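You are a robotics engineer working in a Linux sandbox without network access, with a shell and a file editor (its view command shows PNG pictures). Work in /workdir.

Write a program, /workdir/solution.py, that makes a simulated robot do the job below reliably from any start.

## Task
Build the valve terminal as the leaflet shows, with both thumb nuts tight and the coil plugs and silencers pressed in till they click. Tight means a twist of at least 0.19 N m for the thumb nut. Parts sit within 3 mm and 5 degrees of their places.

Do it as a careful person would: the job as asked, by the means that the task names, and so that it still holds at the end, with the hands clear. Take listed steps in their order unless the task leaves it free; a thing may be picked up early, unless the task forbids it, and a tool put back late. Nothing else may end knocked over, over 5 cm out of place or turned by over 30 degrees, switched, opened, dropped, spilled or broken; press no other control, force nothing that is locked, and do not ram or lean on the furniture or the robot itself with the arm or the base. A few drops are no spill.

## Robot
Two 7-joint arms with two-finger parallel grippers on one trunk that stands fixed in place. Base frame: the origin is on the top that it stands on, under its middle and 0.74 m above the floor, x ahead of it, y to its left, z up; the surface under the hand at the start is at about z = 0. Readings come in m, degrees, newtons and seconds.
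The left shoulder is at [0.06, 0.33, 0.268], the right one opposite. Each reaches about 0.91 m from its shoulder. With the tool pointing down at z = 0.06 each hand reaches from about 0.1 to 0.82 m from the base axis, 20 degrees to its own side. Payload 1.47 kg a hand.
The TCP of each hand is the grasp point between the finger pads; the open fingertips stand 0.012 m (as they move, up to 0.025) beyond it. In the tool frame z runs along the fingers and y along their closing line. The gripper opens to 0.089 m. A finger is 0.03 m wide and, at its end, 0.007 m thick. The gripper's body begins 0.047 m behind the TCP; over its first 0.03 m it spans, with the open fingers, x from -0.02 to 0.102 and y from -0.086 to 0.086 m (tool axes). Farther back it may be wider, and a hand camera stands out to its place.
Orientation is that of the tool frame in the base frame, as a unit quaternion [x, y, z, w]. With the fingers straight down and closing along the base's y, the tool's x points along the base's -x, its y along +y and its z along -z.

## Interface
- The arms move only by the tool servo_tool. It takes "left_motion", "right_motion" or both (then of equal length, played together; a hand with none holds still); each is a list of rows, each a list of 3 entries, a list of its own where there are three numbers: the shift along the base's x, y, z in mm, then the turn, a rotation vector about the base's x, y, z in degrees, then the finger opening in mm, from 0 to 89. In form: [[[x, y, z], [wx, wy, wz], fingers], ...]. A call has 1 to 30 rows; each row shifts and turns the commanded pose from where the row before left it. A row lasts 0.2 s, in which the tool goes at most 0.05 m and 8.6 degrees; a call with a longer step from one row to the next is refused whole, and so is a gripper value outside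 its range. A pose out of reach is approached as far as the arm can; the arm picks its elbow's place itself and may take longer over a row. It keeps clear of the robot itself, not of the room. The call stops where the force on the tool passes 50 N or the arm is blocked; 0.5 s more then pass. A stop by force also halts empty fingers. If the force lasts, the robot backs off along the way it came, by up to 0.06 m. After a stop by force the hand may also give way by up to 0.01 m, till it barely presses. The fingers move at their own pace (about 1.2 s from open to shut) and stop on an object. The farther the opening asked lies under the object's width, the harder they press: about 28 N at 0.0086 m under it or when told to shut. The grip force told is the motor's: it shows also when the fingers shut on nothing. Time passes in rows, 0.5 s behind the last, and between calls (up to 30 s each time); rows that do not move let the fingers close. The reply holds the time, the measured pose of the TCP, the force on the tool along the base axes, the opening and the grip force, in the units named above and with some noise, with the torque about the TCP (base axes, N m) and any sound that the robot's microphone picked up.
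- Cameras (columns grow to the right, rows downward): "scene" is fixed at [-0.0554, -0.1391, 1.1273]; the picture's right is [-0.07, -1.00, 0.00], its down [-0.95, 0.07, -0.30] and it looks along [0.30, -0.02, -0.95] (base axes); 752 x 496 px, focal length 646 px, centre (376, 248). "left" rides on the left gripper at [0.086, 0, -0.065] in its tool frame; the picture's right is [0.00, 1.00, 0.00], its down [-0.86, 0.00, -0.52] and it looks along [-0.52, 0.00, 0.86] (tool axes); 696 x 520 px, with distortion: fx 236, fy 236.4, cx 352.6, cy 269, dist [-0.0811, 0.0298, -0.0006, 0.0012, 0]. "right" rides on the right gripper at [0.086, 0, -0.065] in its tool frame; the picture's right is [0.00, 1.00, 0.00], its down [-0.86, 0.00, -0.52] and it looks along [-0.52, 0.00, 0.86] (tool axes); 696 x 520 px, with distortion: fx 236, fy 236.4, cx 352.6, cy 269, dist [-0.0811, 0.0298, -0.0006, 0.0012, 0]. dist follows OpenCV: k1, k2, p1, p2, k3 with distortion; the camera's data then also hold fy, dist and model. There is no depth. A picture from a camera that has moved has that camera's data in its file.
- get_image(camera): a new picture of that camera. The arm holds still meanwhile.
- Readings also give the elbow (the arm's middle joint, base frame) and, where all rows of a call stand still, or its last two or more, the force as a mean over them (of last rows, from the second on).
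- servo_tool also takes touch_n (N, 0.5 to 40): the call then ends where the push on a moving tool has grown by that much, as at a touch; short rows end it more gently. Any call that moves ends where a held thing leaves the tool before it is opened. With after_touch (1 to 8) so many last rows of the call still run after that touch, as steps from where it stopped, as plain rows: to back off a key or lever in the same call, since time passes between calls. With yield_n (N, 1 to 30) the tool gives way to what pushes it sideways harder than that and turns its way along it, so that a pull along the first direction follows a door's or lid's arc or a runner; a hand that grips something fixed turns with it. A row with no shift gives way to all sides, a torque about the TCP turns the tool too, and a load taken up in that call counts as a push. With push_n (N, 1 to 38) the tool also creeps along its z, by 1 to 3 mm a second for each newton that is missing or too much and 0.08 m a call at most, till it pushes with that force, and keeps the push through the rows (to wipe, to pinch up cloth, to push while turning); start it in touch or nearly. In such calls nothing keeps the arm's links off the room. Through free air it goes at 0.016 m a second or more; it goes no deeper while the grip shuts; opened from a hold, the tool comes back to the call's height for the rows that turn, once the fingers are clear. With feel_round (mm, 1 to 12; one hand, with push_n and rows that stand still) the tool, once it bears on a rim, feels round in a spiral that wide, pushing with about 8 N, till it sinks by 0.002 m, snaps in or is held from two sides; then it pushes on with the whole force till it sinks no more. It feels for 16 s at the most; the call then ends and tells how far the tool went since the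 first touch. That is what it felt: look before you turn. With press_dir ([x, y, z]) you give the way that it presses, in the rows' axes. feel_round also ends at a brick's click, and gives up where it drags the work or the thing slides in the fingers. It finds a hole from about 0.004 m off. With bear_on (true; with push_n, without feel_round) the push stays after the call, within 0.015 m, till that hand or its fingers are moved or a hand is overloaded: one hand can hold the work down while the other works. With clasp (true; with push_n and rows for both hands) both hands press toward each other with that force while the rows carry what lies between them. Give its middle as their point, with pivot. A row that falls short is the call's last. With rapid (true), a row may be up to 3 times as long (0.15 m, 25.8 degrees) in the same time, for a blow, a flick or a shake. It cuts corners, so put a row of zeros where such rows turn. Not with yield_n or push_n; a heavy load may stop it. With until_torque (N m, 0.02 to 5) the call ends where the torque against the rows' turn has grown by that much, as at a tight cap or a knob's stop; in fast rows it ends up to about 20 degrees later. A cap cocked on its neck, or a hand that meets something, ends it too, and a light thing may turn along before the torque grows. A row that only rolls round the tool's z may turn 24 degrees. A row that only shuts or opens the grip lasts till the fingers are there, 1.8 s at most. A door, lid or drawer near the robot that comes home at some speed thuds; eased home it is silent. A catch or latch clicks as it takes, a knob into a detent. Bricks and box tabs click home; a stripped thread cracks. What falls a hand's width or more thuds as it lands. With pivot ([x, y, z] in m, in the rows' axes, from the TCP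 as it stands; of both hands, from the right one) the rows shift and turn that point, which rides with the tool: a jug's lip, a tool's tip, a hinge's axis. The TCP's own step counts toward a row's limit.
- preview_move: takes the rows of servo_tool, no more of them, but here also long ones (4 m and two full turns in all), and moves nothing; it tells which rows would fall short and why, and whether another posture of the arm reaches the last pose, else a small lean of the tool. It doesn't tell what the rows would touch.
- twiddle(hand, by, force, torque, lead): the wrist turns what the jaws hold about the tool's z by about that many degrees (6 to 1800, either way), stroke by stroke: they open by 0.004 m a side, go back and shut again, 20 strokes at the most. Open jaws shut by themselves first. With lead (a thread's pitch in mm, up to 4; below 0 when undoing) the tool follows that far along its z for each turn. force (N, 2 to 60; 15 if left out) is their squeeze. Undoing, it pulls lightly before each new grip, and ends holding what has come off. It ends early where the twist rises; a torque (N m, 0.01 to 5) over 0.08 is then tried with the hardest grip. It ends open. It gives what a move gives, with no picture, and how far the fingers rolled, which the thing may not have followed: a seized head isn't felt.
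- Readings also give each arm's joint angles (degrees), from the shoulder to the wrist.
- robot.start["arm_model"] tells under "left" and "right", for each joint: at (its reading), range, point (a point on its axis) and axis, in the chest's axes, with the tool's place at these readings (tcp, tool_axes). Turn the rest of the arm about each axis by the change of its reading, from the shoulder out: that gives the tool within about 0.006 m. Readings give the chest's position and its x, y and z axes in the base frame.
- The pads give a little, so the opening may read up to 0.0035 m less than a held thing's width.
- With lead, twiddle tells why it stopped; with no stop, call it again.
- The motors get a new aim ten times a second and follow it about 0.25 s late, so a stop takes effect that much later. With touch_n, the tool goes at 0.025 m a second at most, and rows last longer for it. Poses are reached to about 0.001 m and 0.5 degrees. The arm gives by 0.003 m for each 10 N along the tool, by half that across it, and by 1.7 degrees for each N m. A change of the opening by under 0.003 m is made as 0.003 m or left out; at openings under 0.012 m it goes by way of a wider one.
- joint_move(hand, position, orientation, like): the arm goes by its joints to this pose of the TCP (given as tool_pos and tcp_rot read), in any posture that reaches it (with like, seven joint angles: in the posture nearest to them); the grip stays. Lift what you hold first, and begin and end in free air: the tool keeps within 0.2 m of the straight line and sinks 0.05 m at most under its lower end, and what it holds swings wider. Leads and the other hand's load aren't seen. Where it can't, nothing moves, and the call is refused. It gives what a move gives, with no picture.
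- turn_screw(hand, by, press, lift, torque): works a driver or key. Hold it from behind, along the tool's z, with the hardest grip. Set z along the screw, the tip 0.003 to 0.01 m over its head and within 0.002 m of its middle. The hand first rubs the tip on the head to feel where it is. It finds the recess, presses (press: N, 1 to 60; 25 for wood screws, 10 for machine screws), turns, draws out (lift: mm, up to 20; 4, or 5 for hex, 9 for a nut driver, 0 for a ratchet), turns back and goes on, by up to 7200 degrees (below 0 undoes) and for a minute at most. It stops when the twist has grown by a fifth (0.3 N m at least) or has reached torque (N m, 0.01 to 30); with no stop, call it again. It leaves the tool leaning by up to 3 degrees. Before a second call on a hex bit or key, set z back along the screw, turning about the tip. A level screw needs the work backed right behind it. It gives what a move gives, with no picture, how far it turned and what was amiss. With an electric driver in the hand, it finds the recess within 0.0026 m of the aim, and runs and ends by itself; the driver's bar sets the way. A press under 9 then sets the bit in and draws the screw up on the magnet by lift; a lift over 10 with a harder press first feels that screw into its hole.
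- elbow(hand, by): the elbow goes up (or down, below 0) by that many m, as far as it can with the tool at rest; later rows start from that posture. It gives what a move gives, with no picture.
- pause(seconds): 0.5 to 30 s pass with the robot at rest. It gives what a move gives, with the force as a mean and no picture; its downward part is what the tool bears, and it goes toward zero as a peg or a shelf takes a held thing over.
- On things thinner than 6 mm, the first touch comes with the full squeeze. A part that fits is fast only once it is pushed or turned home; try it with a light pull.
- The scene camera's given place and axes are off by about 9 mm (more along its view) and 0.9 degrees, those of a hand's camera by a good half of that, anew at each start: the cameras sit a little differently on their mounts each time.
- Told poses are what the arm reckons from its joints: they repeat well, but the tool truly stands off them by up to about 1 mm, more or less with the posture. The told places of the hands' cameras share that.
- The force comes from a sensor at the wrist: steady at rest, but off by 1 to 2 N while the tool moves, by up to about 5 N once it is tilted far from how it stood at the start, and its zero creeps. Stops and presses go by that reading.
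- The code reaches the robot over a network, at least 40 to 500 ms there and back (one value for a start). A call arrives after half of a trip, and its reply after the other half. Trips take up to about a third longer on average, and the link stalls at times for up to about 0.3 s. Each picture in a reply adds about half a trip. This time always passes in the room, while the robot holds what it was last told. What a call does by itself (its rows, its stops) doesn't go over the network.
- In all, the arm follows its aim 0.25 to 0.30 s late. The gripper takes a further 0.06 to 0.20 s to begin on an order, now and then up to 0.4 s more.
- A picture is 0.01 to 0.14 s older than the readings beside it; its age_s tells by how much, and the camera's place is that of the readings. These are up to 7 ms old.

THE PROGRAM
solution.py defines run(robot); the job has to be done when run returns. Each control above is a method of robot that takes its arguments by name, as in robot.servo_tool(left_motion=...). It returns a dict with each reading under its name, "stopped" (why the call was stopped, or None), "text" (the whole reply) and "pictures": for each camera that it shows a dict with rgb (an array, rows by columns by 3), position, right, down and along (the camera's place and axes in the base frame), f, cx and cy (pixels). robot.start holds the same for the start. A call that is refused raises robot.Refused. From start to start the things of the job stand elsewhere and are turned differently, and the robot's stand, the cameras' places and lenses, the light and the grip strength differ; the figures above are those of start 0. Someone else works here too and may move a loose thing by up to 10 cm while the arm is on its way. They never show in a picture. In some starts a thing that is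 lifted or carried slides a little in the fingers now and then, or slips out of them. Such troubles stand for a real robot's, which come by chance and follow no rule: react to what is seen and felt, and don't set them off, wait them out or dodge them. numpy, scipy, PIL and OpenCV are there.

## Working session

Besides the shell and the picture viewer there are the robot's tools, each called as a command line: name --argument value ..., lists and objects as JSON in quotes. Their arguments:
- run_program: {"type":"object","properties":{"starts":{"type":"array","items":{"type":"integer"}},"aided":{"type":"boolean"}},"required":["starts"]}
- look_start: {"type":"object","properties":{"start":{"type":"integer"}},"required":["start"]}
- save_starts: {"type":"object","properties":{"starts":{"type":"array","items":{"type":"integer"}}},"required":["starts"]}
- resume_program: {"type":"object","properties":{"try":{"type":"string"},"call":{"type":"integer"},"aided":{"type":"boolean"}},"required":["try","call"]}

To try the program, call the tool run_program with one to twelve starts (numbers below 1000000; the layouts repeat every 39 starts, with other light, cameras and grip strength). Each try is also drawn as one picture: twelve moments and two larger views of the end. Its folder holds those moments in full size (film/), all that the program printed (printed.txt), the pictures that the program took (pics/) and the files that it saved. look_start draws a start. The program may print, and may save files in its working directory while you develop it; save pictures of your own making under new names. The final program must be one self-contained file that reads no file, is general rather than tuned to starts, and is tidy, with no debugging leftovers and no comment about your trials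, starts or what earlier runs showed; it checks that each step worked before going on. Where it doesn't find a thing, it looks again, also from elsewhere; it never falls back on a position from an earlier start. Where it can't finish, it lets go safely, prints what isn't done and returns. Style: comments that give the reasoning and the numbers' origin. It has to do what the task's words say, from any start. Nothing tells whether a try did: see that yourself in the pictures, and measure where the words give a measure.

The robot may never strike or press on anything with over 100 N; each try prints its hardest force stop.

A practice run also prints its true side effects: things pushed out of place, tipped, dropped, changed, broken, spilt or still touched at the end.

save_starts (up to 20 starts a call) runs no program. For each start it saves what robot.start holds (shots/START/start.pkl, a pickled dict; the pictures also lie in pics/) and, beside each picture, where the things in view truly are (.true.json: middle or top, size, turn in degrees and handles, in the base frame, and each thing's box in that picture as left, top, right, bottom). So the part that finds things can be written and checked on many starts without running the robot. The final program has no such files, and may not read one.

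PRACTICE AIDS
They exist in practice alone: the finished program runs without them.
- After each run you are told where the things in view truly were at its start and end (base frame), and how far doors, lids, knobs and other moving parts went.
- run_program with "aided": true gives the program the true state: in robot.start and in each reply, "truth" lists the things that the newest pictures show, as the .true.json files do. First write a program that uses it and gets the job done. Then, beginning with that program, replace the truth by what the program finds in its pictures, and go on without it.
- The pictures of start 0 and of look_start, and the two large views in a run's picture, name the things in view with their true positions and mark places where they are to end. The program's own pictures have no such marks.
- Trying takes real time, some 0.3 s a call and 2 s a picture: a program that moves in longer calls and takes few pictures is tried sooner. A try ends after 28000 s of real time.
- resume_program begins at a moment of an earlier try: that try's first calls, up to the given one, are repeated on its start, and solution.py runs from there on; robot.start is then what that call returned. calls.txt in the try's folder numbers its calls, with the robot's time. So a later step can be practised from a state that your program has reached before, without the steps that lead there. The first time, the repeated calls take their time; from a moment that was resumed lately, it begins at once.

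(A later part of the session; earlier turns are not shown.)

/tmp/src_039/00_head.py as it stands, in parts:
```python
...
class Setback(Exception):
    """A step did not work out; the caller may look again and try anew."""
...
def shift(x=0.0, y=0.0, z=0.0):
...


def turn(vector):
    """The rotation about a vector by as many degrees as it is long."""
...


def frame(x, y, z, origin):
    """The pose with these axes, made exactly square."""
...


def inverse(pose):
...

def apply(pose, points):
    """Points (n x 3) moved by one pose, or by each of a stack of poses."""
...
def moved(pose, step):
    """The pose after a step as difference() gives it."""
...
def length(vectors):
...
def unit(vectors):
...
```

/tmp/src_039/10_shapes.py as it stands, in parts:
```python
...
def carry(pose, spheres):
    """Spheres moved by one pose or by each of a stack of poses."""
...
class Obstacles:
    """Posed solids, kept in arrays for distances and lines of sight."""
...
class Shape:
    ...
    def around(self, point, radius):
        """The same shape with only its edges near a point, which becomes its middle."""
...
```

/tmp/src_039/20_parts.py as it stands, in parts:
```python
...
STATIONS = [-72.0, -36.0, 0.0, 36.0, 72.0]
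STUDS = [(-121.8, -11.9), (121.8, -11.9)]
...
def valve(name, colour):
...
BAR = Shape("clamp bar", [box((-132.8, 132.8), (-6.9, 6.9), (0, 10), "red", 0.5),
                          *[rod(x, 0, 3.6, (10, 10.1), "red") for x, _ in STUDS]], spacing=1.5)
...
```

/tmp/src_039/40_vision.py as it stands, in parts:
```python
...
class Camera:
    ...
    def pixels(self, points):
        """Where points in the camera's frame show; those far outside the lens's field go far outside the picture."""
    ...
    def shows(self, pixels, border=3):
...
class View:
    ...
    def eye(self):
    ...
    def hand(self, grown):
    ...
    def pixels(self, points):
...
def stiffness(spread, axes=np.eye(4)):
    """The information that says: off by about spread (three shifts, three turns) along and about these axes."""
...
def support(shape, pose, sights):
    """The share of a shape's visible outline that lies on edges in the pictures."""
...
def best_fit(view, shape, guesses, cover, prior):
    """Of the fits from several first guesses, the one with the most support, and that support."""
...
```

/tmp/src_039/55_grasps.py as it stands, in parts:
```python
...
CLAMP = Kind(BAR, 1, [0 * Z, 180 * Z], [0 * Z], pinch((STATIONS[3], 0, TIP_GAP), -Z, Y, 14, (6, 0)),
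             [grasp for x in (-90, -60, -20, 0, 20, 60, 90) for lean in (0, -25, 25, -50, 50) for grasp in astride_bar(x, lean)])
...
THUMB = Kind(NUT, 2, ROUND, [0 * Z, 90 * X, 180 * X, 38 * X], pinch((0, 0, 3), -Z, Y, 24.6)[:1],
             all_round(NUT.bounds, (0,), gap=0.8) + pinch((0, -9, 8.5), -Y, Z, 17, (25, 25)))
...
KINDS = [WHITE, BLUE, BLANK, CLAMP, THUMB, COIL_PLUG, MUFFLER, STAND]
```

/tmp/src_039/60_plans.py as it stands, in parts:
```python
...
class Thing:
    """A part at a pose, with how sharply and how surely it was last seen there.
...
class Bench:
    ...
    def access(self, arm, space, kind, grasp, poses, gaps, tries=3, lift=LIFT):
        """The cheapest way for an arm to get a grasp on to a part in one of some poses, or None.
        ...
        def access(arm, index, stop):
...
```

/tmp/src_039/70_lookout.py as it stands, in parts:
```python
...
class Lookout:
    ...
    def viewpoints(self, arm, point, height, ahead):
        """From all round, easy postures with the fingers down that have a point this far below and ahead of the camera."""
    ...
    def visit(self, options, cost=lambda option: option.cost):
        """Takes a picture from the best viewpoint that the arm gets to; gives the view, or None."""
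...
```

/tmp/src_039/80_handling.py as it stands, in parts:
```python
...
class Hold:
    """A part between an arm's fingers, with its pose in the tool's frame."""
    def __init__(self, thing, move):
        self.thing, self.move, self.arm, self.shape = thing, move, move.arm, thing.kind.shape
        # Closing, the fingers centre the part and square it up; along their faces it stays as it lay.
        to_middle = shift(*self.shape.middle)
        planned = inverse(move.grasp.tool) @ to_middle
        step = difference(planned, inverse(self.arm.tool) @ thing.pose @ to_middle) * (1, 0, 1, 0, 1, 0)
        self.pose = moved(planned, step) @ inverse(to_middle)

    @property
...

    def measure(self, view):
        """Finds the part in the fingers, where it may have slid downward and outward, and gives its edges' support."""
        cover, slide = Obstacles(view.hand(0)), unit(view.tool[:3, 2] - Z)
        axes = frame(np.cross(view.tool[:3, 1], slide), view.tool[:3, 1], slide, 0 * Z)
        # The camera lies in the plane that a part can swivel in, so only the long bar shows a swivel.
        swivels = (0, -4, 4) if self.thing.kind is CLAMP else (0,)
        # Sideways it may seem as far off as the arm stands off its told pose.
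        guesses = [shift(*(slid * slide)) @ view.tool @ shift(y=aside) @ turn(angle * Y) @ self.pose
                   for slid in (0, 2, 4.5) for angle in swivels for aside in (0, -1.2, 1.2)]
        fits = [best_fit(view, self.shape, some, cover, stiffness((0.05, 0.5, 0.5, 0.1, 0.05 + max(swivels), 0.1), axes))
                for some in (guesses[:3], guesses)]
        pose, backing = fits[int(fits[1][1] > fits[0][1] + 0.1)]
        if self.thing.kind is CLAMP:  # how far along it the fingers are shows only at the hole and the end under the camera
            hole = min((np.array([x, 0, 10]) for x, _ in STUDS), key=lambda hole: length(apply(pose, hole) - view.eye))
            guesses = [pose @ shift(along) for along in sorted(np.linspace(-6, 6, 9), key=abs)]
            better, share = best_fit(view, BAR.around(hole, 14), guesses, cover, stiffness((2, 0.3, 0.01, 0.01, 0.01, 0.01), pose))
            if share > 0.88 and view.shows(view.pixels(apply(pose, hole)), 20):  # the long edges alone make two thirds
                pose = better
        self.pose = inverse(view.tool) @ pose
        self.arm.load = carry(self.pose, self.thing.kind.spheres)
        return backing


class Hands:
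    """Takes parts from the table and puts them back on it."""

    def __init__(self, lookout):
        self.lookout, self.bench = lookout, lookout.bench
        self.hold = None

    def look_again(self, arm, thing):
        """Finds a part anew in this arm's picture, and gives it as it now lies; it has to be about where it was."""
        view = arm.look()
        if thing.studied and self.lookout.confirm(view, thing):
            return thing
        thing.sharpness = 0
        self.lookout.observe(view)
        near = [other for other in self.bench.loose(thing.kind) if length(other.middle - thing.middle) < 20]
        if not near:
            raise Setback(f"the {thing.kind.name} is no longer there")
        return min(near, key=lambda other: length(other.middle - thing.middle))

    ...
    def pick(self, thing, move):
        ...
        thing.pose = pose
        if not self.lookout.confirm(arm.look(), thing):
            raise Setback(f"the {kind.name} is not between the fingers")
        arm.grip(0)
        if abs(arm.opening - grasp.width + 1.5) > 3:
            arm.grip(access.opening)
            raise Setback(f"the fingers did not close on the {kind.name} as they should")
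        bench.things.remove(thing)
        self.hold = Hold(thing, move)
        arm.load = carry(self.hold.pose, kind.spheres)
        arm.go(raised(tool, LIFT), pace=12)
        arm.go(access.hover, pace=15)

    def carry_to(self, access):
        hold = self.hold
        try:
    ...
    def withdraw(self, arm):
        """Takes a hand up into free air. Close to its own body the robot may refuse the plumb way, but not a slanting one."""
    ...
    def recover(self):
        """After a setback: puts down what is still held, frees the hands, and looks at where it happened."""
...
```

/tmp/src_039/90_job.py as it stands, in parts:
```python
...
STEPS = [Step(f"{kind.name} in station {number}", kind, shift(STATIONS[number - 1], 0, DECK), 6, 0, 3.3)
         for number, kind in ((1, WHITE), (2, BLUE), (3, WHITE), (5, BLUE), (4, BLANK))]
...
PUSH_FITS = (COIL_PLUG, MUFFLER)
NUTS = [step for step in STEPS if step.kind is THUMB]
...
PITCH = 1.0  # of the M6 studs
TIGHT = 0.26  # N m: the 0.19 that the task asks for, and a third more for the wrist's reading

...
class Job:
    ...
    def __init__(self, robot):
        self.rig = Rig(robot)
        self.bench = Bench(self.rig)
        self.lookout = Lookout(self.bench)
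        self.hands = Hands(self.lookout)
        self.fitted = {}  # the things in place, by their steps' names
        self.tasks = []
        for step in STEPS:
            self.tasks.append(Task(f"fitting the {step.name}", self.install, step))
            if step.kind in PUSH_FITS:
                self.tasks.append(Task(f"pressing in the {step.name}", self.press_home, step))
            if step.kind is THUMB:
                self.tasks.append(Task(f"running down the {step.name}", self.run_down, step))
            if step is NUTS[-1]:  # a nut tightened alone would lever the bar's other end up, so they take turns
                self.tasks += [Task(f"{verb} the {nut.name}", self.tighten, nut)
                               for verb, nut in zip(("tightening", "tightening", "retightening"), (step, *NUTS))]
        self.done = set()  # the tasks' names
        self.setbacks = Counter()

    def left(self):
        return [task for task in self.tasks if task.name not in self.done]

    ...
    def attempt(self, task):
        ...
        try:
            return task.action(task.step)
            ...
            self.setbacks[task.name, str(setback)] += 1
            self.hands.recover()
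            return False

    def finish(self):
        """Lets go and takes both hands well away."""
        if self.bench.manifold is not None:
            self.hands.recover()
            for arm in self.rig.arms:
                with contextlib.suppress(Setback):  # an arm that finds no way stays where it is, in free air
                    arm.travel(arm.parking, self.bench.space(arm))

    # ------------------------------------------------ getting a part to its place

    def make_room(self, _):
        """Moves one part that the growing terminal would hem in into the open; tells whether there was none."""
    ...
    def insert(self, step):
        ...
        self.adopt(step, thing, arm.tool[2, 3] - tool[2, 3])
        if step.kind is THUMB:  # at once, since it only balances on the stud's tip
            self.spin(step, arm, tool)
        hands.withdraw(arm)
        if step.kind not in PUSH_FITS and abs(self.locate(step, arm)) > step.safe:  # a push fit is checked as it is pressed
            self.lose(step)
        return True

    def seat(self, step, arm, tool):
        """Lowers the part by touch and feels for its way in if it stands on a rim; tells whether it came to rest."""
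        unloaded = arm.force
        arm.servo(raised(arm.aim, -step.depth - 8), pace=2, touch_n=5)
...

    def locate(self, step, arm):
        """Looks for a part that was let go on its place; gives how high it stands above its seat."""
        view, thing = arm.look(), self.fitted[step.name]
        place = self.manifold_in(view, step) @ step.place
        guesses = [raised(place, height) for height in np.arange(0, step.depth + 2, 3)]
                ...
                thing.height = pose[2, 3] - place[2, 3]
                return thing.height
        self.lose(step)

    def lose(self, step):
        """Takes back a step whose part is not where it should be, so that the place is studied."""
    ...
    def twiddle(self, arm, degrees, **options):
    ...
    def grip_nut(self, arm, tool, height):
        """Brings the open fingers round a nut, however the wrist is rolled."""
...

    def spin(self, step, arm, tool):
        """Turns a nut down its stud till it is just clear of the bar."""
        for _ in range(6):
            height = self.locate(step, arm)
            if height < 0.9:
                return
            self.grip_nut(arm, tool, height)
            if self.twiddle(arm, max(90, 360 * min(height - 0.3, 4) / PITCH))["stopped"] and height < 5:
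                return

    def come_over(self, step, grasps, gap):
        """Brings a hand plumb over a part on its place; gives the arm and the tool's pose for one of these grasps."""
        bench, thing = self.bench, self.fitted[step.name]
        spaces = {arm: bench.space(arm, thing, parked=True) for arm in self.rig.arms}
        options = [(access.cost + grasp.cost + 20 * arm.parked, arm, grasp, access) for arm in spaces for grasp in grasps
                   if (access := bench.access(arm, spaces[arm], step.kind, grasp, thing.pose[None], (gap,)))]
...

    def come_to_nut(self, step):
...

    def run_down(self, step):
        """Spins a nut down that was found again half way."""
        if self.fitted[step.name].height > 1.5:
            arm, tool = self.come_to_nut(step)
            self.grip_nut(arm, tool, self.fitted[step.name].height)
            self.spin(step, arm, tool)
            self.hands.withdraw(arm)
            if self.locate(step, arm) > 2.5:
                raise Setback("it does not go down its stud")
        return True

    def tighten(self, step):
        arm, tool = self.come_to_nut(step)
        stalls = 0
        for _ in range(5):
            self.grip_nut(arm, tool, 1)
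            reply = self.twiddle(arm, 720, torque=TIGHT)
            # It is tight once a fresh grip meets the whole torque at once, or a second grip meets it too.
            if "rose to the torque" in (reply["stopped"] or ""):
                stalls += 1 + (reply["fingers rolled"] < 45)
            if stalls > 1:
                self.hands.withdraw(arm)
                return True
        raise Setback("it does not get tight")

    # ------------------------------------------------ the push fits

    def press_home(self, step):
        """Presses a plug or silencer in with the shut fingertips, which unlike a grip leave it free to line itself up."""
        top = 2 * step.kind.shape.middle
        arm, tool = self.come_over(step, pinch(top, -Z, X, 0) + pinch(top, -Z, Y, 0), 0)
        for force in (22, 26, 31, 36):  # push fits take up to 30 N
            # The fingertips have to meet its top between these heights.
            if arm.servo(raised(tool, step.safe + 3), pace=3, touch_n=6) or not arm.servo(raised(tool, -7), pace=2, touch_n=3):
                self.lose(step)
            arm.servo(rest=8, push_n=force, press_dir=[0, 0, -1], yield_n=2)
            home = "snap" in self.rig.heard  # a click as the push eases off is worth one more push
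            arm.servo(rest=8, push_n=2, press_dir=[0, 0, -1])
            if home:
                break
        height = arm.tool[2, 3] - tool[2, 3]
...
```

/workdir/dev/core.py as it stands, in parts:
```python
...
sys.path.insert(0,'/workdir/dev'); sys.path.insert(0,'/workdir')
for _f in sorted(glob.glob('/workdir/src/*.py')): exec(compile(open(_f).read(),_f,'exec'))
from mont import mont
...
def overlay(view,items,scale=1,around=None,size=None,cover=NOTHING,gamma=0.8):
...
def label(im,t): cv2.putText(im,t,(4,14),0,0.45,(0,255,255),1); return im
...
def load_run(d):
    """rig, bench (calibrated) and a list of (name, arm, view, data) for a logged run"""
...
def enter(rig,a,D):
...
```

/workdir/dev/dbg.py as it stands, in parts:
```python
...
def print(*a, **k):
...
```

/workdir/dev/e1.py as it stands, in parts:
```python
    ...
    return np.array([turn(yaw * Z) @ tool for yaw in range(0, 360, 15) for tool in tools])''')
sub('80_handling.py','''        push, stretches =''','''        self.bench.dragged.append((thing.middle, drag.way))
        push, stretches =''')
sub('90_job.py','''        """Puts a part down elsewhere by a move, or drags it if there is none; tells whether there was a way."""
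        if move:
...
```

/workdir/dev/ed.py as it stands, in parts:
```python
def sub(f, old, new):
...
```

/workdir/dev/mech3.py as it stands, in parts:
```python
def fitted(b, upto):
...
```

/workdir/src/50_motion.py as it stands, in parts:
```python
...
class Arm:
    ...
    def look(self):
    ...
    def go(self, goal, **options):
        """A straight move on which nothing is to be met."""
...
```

View /tmp/a.png

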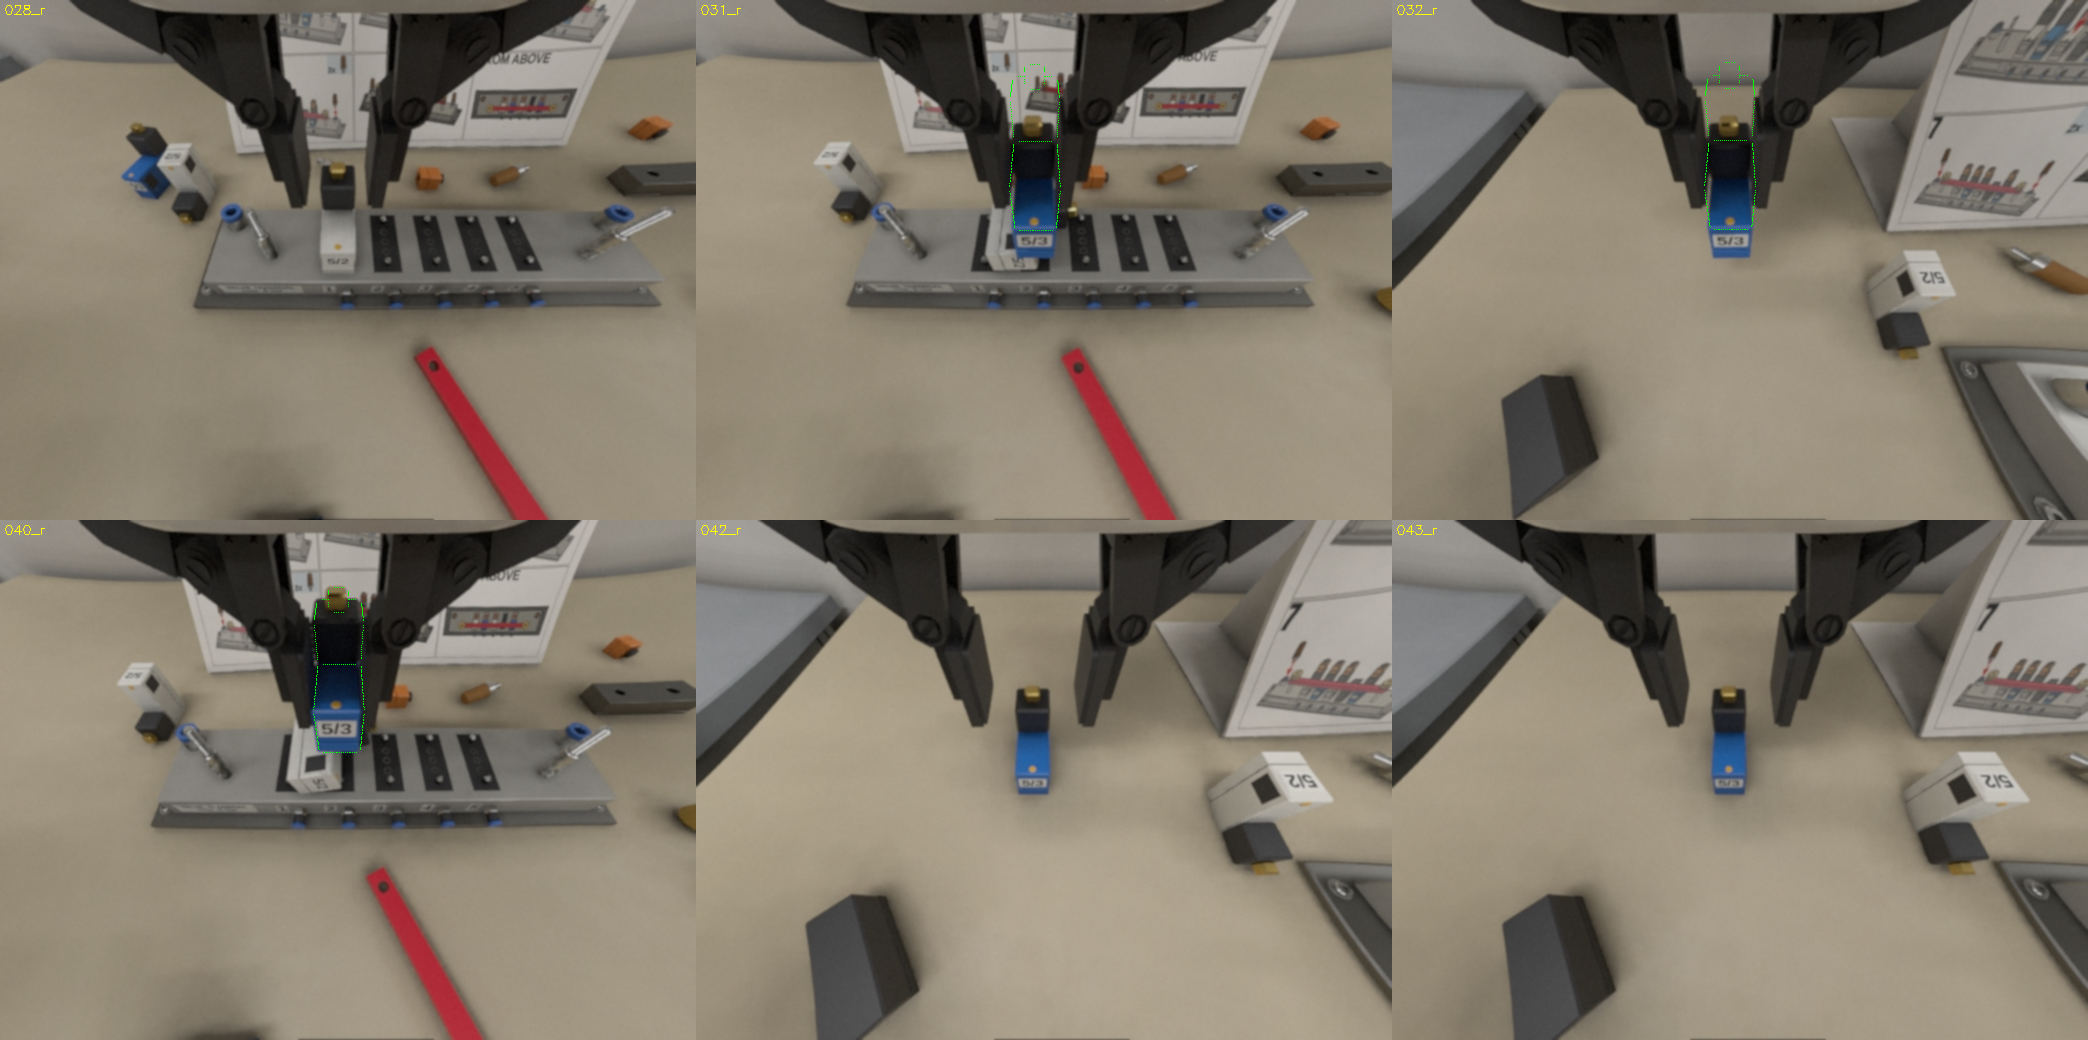

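```bash
cd /workdir/dev; export OMP_NUM_THREADS=1; cat > e40.py <<'E'
from ed import sub
f='80_handling.py'
s=open('/workdir/src/'+f).read()
a=s.index('    def measure(self, view):'); b=s.index('class Hands:')
new='''    def fit(self, view, slides, swivel=0):
        """The part's pose in a picture and its edges' support, had it slid downward and outward by about one of these slides."""
        slide = unit(view.tool[:3, 2] - Z)
        axes = frame(np.cross(view.tool[:3, 1], slide), view.tool[:3, 1], slide, 0 * Z)
        # The camera lies in the plane that a part can swivel in, so only the long bar shows a swivel.
        play = 4 * (self.thing.kind is CLAMP)
        # Sideways it may seem as far off as the arm stands off its told pose.
        guesses = [shift(*(slid * slide)) @ view.tool @ shift(y=aside) @ turn(angle * Y) @ self.pose
                   for slid in slides for angle in sorted({0, -play * swivel, play * swivel}, key=abs) for aside in (0, -1.2, 1.2)]
        return best_fit(view, self.shape, guesses, Obstacles(view.hand(0)), stiffness((0.05, 0.5, 0.5, 0.1, 0.05 + play, 0.1), axes))

    def book(self, pose):
        self.pose, self.arm.load = pose, carry(pose, self.thing.kind.spheres)

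    def check(self, view):
        """Makes sure that the part has not slid far, to hang by its top: the opening does not tell, and it would knock things."""
        (_, near), (pose, far) = self.fit(view, (0, 2, 4.5)), self.fit(view, (11, 15, 19, 23))
        if far > max(near + 0.15, 0.5):
            self.book(inverse(view.tool) @ pose)
            raise Setback(f"the {self.thing.kind.name} has slid too far in the fingers")

    def measure(self, view):
        """Finds the part in the fingers, where it may have slid a little, and gives its edges' support."""
        fits = self.fit(view, (0,)), self.fit(view, (0, 2, 4.5), swivel=True)
        pose, backing = fits[int(fits[1][1] > fits[0][1] + 0.1)]
        if self.thing.kind is CLAMP:  # how far along it the fingers are shows only at the hole and the end under the camera
            hole = min((np.array([x, 0, 10]) for x, _ in STUDS), key=lambda hole: length(apply(pose, hole) - view.eye))
            guesses = [pose @ shift(along) for along in sorted(np.linspace(-6, 6, 9), key=abs)]
            prior = stiffness((2, 0.3, 0.01, 0.01, 0.01, 0.01), pose)
            better, share = best_fit(view, BAR.around(hole, 14), guesses, Obstacles(view.hand(0)), prior)
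            if share > 0.88 and view.shows(view.pixels(apply(pose, hole)), 20):  # the long edges alone make two thirds
                pose = better
        self.book(inverse(view.tool) @ pose)
        return backing


'''
open('/workdir/src/'+f,'w').write(s[:a]+new+s[b:])
sub(f,'''        self.hold = Hold(thing, move)
        arm.load = carry(self.hold.pose, kind.spheres)
''','''        self.hold = Hold(thing, move)
''')
sub(f,"        self.pose = moved(planned, step) @ inverse(to_middle)\n","        self.book(moved(planned, step) @ inverse(to_middle))\n")
sub(f,'''        arm.go(access.hover, pace=15)

    def carry_to''','''        arm.go(access.hover, pace=15)
        self.hold.check(arm.look())

    def carry_to''')
E
python e40.py; cat > t111.py <<'E'
from core import *
import re
class A: pass
for run in sorted(glob.glob('/workdir/runs/03[89]_start*'))[int(sys.argv[1])::2]:
    rig,b,out=load_run(run); res=[]
    for n,a,D in out:
        if not D['hold']: continue
        v=enter(rig,a,D); k=[k for k in KINDS if k.name==D['hold'][0]][0]
        h=Hold.__new__(Hold); h.thing=Thing(k,np.eye(4)); h.shape=k.shape; h.pose=D['hold'][1]; h.arm=a
        if a.opening<D['hold'][2][1]-4.5: continue
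        (_,near),(p,far)=h.fit(v,(0,2,4.5)),h.fit(v,(11,15,19,23))
        res.append((far-near,near,far,n,k.name,length((inverse(v.tool)@p-h.pose)[:3,3])))
    res.sort(reverse=True)
    print(run[-12:],len(res),' | '.join('%s %s %.2f>%.2f %.0f'%(r[3],r[4][:5],r[1],r[2],r[5]) for r in res[:3]),flush=True)
E
(timeout 400 python t111.py 0 > /tmp/o0 2>&1 & timeout 400 python t111.py 1 > /tmp/o1 2>&1; wait); cat /tmp/o0 /tmp/o1
```

```text
038_start390 34 105_r silen 0.60>0.38 23 | 020_l blue  0.73>0.46 15 | 029_l blue  0.71>0.42 10
038_start392 36 095_r coil  0.68>0.42 23 | 052_l clamp 0.91>0.62 15 | 094_r coil  0.71>0.38 23
038_start394 36 078_r blank 0.52>0.39 12 | 120_r coil  0.65>0.42 19 | 106_r coil  0.59>0.35 16
038_start396 36 013_l white 0.51>0.27 15 | 036_l blue  0.61>0.32 15 | 116_r silen 0.55>0.25 19
038_start415 40 122_l coil  0.56>0.51 15 | 121_l coil  0.56>0.43 14 | 096_l coil  0.62>0.46 23
038_start420 35 038_r blank 0.73>0.49 11 | 131_r silen 0.54>0.28 11 | 029_l white 0.72>0.44 15
039_start398 24 031_r blue  0.43>0.59 23 | 032_r blue  0.41>0.56 18 | 027_r white 0.65>0.39 14
039_start400 34 082_l coil  0.62>0.44 23 | 039_l blank 0.64>0.44 12 | 024_l white 0.68>0.44 11
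039_start402 32 090_l coil  0.68>0.42 23 | 091_l coil  0.66>0.39 23 | 023_l blue  0.72>0.39 11
039_start404 36 129_r silen 0.35>0.35 15 | 014_l clamp 0.93>0.82 11 | 130_r silen 0.58>0.36 15
039_start406 36 099_r coil  0.53>0.41 11 | 031_l white 0.61>0.43 11 | 032_l white 0.73>0.54 11
039_start454 36 042_r white 0.62>0.50 11 | 043_r white 0.66>0.53 11 | 125_l coil  0.51>0.38 23
038_start391 33 037_l blank 0.70>0.40 11 | 022_l white 0.71>0.38 11 | 097_l silen 0.55>0.20 19
038_start393 35 038_r white 0.49>0.38 16 | 037_r white 0.53>0.31 11 | 091_l coil  0.74>0.47 15
038_start395 34 110_r silen 0.54>0.32 15 | 114_r silen 0.64>0.37 11 | 115_r silen 0.69>0.42 11
038_start397 34 053_l blank 0.66>0.47 14 | 116_r silen 0.50>0.29 11 | 083_r coil  0.63>0.38 15
038_start417 39 136_l silen 0.40>0.20 11 | 128_l silen 0.54>0.33 23 | 033_r blue  0.80>0.54 14
038_start424 36 094_l coil  0.59>0.36 15 | 095_l coil  0.63>0.39 19 | 030_l blue  0.67>0.38 15
039_start399 34 045_r blue  0.49>0.36 18 | 102_r coil  0.52>0.33 23 | 049_l blue  0.62>0.43 11
039_start401 32 016_r blue  0.63>0.53 14 | 015_r blue  0.66>0.45 11 | 109_r silen 0.61>0.33 15
039_start403 34 040_l blue  0.36>0.55 15 | 011_r silen 0.40>0.25 23 | 025_r blue  0.45>0.20 11
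039_start405 43 035_l blue  0.52>0.34 14 | 021_l blue  0.56>0.37 14 | 094_l coil  0.61>0.36 20
039_start407 34 066_r coil  0.71>0.46 23 | 110_r silen 0.65>0.31 11 | 111_r silen 0.70>0.34 15
039_start463 36 018_r blue  0.55>0.40 10 | 019_r blue  0.65>0.43 15 | 132_l silen 0.52>0.26 11
```

```bash
cd /workdir/dev; export OMP_NUM_THREADS=1; cat > t112.py <<'E'
from core import *
ims=[]
for run,ns in (('039_start403',(40,)),('039_start398',(31,32)),('039_start404',(129,))):
  rig,b,out=load_run('/workdir/runs/'+run)
  for n,a,D in out:
    if int(n[:3]) in ns:
        v=enter(rig,a,D); k=[k for k in KINDS if k.name==D['hold'][0]][0]
        h=Hold.__new__(Hold); h.thing=Thing(k,np.eye(4)); h.shape=k.shape; h.pose=D['hold'][1]; h.arm=a
        p,far=h.fit(v,(11,15,19,23))
        ims.append(label(overlay(v,[(k.shape,p)],2,apply(p,k.shape.middle),(200,260)),n))
cv2.imwrite('/tmp/a.png',np.hstack(ims))
E
python t112.py; grep -n -A22 "PIC 040_l" ../runs/039_start403/log.txt | cut -c1-170
```

```text
276:  #197 PIC 040_l by set_down
277-   measure 0.36 [-1.83  1.86  4.42 -0.   -0.    0.02] truth []
278-  #198 386s servo l {'touch_n': 8} [400.  138.3  59.5] F [-0.8  0.  -0.8] w 22.0 T [-0.05 -0.1  -0.1 ] q [ 70  28 -25 118 -21  70 146] dR   {'head pan, tilt': [-5.2, 
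279-  #199 387s servo l {'touch_n': 5} [400.  138.6  55.3] F [-0.9 -0.2  0.6] w 22.0 T [-0.05 -0.09 -0.1 ] q [ 69  28 -25 119 -21  70 147] dR  stopped in row 3 (left hand
280-  #200 388s servo l  [400.  138.6  55.2] F [-0.9 -0.2  0.3] w 33.6 T [-0.01 -0.11 -0.12] q [ 69  28 -25 119 -21  70 147] dR   {'head pan, tilt': [-5.2, 64.6]} 
281-  #201 390s servo l {'touch_n': 15} [399.8 138.9  79.9] F [-0.8  0.1 -0.2] w 33.6 T [ 0.01 -0.11 -0.11] q [ 70  25 -26 119 -22  73 146] dR   {'head pan, tilt': [-5.2,
282-  #202 392s servo l {'touch_n': 10} [399.7 138.8 110.3] F [-1.  -0.1 -0.1] w 33.6 T [ 0.03 -0.11 -0.13] q [ 71  21 -26 118 -23  77 145] dR   {'head pan, tilt': [-5.2,
283-  #203 PIC 041_l by set_down
284-   obs 15 things 7.0s -blue (402,150,51|-0,0 s0.0 t0.0) +blue (400,151,30|-1,0 s1.2 t2.5?)
285-AGAIN fitting the blue valve in station 5 392s
286-  #204 399s servo l  [399.7 138.8 110.2] F [-0.8 -0.3  0.1] w 88.8 T [ 0.02 -0.1  -0.11] q [ 71  21 -26 118 -23  77 145] dR   {'head pan, tilt': [-5.2, 64.6]} 
287-  #205 400s joint l  [386.6 132.5 117.6] F [-0.6 -0.6  0.3] w 88.8 T [ 0.06 -0.11 -0.06] q [ 50   6 -13 128 -12  64 133] dR   {'head pan, tilt': [-5.2, 64.6]} dq 0.4
288-  #206 401s joint l  [401.4 135.5 162.2] F [-0.6  0.1  0.7] w 88.8 T [-0.01 -0.1  -0.02] q [ 29 -10   0 139   0  51 119] dR   {'head pan, tilt': [-5.2, 64.6]} dq 0.7
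289-  #207 PIC 042_l by visit
290-   obs 15 things 0.9s  
291-  #208 404s joint l  [421.7 130.7 160.5] F [-0.9 -0.1  0.9] w 88.8 T [ 0.02 -0.14 -0.01] q [ 32  -6  -3 135   0  51  59] dR   {'head pan, tilt': [-5.2, 64.6]} dq 3.3
292-  #209 406s joint l  [442.6 126.3 157.2] F [-1.1 -0.2  0.8] w 88.8 T [ 0.03 -0.17  0.  ] q [ 33  -2  -4 131   0  50  -2] dR   {'head pan, tilt': [-5.2, 64.6]} dq 4.6
293-  #210 PIC 043_l by visit
294-   obs 15 things 0.3s  
295-  #211 409s joint l  [375.6 108.7 157.3] F [-0.6 -0.6  0.5] w 88.8 T [ 0.1  -0.09  0.  ] q [ 35 -11   0 141   0  50 -85] dR   {'head pan, tilt': [-5.2, 64.6]} dq 0.2
296-  #212 PIC 044_l by visit
297-   obs 15 things 1.1s  
298-STUDY blue valve [400. 151.  30.] 4 views -> (array([400.2, 151.3,  29.6]), 'up', array([-0., -0.,  1.]), 'yaw -0') 3s truth []
```

View /tmp/a.png

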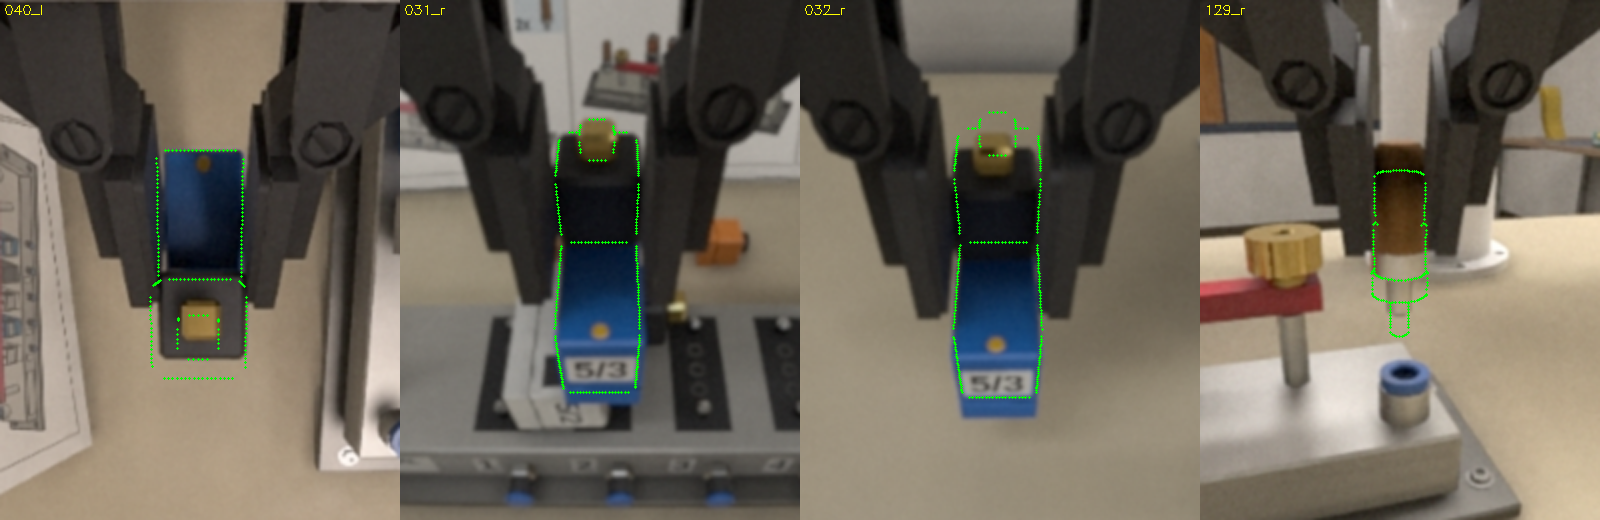

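```bash
cd /workdir/dev; export OMP_NUM_THREADS=1; cat > e41.py <<'E'
from ed import sub
f='80_handling.py'
sub(f,"self.fit(view, (11, 15, 19, 23))\n        if far > max(near + 0.15, 0.5):","self.fit(view, (11, 15, 19, 23, 27))\n        if far > max(near + 0.1, 0.45):")
s=open('/workdir/src/'+f).read()
a=s.index('    def fit(self, view'); b=s.index('    def book(')
s=s[:a]+'''    def fit(self, view, slides, swivels=(0,)):
        """The part's pose in a picture and its edges' support, had it slid downward and outward by about one of these slides."""
        slide = unit(view.tool[:3, 2] - Z)
        axes = frame(np.cross(view.tool[:3, 1], slide), view.tool[:3, 1], slide, 0 * Z)
        # Sideways it may seem as far off as the arm stands off its told pose.
        guesses = [shift(*(slid * slide)) @ view.tool @ shift(y=aside) @ turn(angle * Y) @ self.pose
                   for slid in slides for angle in swivels for aside in (0, -1.2, 1.2)]
        prior = stiffness((0.05, 0.5, 0.5, 0.1, 0.05 + max(self.swivels), 0.1), axes)
        return best_fit(view, self.shape, guesses, Obstacles(view.hand(0)), prior)

'''+s[b:]
open('/workdir/src/'+f,'w').write(s)
sub(f,"self.fit(view, (0, 2, 4.5), swivel=True)","self.fit(view, (0, 2, 4.5), self.swivels)")
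sub(f,'''        # Closing, the fingers centre''','''        # The camera lies in the plane that a part can swivel in, so only the long bar shows a swivel.
        self.swivels = (0, -4, 4) if thing.kind is CLAMP else (0,)
        # Closing, the fingers centre''')

f='90_job.py'
sub(f,'''        self.setbacks = Counter()
''','''        self.setbacks = Counter()
        self.turns = Counter()  # that each nut has been spun on its stud
        self.slackenings = 0
''')
sub(f,'''            self.hands.recover()
            return False
''','''            self.hands.recover()
            self.review()
            return False

    def review(self):
        """Looks whether the valves and the block still stand: till the bar is on, a knock may topple them."""
        steps = [step for step in STEPS if step.name in self.fitted]
        if steps and all(step.kind is not CLAMP for step in steps):
            middle = apply(self.bench.manifold, np.mean([step.place[:3, 3] for step in steps], 0) + 30 * Z)
            if view := self.lookout.visit([spot for arm in self.rig.arms for spot in self.lookout.viewpoints(arm, middle, 175, 100)]):
                for step in steps:
                    with contextlib.suppress(Setback):  # one that is not seen is taken back, and so comes next
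                        self.locate(step, view)
''')
sub(f,'''        view = arm.look()
        if hold.lost or hold.measure(view) < 0.3:
''','''        view = arm.look()
        hold.check(view)
        if hold.lost or hold.measure(view) < 0.3:
''')
sub(f,'''        if step.kind is THUMB:  # at once, since it only balances on the stud's tip
            self.spin(step, arm, tool)
        hands.withdraw(arm)
        if step.kind not in PUSH_FITS and abs(self.locate(step, arm)) > step.safe:  # a push fit is checked as it is pressed
            self.lose(step)
        return True
''','''        if step.kind is THUMB:  # at once, since it only balances on the stud's tip
            self.turns[step.name] = 0
            self.spin(step, arm, tool)
        hands.withdraw(arm)
        if step.kind not in PUSH_FITS:  # a push fit is checked as it is pressed
            self.locate(step, arm.look())
        if len(self.fitted) == len(STATIONS):
            self.review()
        return step.name in self.fitted
''')
sub(f,'''    def locate(self, step, arm):
        """Looks for a part that was let go on its place; gives how high it stands above its seat."""
        view, thing = arm.look(), self.fitted[step.name]
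        place =''','''    def locate(self, step, view):
        """Looks for a part that was let go on its place; gives how high it stands above its seat."""
        thing, place = self.fitted[step.name],''')
sub(f,'''                return thing.height
        self.lose(step)
''','''                if abs(thing.height) > step.safe:
                    break
                return thing.height
        self.lose(step)
''')
s=open('/workdir/src/'+f).read()
a=s.index('    def spin(self'); b=s.index('    def come_over(')
s=s[:a]+'''    def spin(self, step, arm, tool):
        """Turns a nut down till it is just clear of the bar: any further, it would tip the bar over the outer valve."""
        for _ in range(6):
            # A picture tells the height to about 1 mm; the count of turns tells it better, as long as the nut follows.
            seen = self.locate(step, arm.look())
            height = np.clip(step.rest - PITCH * self.turns[step.name], seen - 1.3, seen + 0.5)
            if height < 0.9:
                return
            self.grip_nut(arm, tool, height)
            reply = self.twiddle(arm, 360 * min(height - 0.4, 4) / PITCH)
            self.turns[step.name] += reply["fingers rolled"] / 360
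            if reply["stopped"] and height < 5:
                return

'''+s[b:]
a=s.index('    def run_down(self'); b=s.index('    # ------------------------------------------------ the push fits')
s=s[:a]+'''    def run_down(self, step):
        """Spins a nut down that was found again half way."""
        if self.fitted[step.name].height > 2:
            arm, tool = self.come_to_nut(step)
            self.grip_nut(arm, tool, self.fitted[step.name].height)
            self.spin(step, arm, tool)
            self.hands.withdraw(arm)
            if self.locate(step, arm.look()) > 4.5:
                raise Setback("it does not go down its stud")
        return True

    def turn_tight(self, step):
        """Turns a nut till it meets the whole torque; gives how high it stands then."""
        arm, tool = self.come_to_nut(step)
        stalls = 0
        for _ in range(5):
            self.grip_nut(arm, tool, max(1, self.fitted[step.name].height - 1))
            reply = self.twiddle(arm, 720, torque=TIGHT)
            # It is tight once a fresh grip meets the whole torque at once, or a second grip meets it too.
            if "rose to the torque" in (reply["stopped"] or ""):
                stalls += 1 + (reply["fingers rolled"] < 45)
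            if stalls > 1:
                self.hands.withdraw(arm)
                return self.locate(step, arm.look())
        raise Setback("it does not get tight")

    def tighten(self, step):
        """Makes a nut tight. If it stays high, the other one has tipped the bar up against it and has to give way."""
        height = self.turn_tight(step)
        if height > 1.6 and self.slackenings < 2:  # what is left after that lies well within the task's 3 mm
            self.slackenings += 1
            other = NUTS[step is NUTS[0]]
            self.done -= {task.name for task in self.tasks if task.step is other and task.action == self.tighten}
            arm, tool = self.come_to_nut(other)
            self.grip_nut(arm, tool, 0)
            self.twiddle(arm, -360 * (height / LEVER + 0.3) / PITCH, torque=2 * TIGHT)
            self.hands.withdraw(arm)
            self.turn_tight(step)
        return True

'''+s[b:]
open('/workdir/src/'+f,'w').write(s)
sub(f,'''TIGHT = 0.26''','''LEVER = 5.3  # tipping over an outer valve's edge, the bar rises so much more at the far stud than it sinks at the near one
TIGHT = 0.26''')
E
python e41.py; cd ..; grep -n "thing, place" -A12 src/90_job.py; awk 'length>132{print FILENAME": "FNR": "length}' src/*.py; grep -n "Step(" src/90_job.py
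```

```text
239:        thing, place = self.fitted[step.name], self.manifold_in(view, step) @ step.place
240-        guesses = [raised(place, height) for height in np.arange(0, step.depth + 2, 3)]
241-        for prior in stiffness((0.3, 0.3, 3, 0.5, 0.5, 0.5)), ON_PLACE:  # the less play it is given sideways, the truer its height
242-            pose, backing = best_fit(view, step.kind.shape, guesses, self.lookout.cover(view, thing, 1), prior)
243-            if backing > 0.45:
244-                thing.height = pose[2, 3] - place[2, 3]
245-                if abs(thing.height) > step.safe:
246-                    break
247-                return thing.height
248-        self.lose(step)
249-
250-    def lose(self, step):
251-        """Takes back a step whose part is not where it should be, so that the place is studied."""
src/90_job.py: 93: 134
8:STEPS = [Step(f"{kind.name} in station {number}", kind, shift(STATIONS[number - 1], 0, DECK), 6, 0, 3.3)
10:STEPS += [Step("clamp bar", CLAMP, shift(0, STUDS[0][1], BAR_FOOT), STUD_TOP - BAR_FOOT + 1, 0, 3.5)]
11:STEPS += [Step(f"{side} thumb nut", THUMB, shift(x, y, NUT_FOOT), STUD_TOP - NUT_FOOT, 6, 8.8)
13:STEPS += [Step(f"coil plug in station {number}", COIL_PLUG, shift(STATIONS[number - 1], COIL_Y, DECK + COIL_TOP), 7.5, 4, 5.9)
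15:STEPS += [Step(f"{side} silencer", MUFFLER, shift(x, y, PORT_TOP - STEM), STEM, 1.5, 8.5)
```

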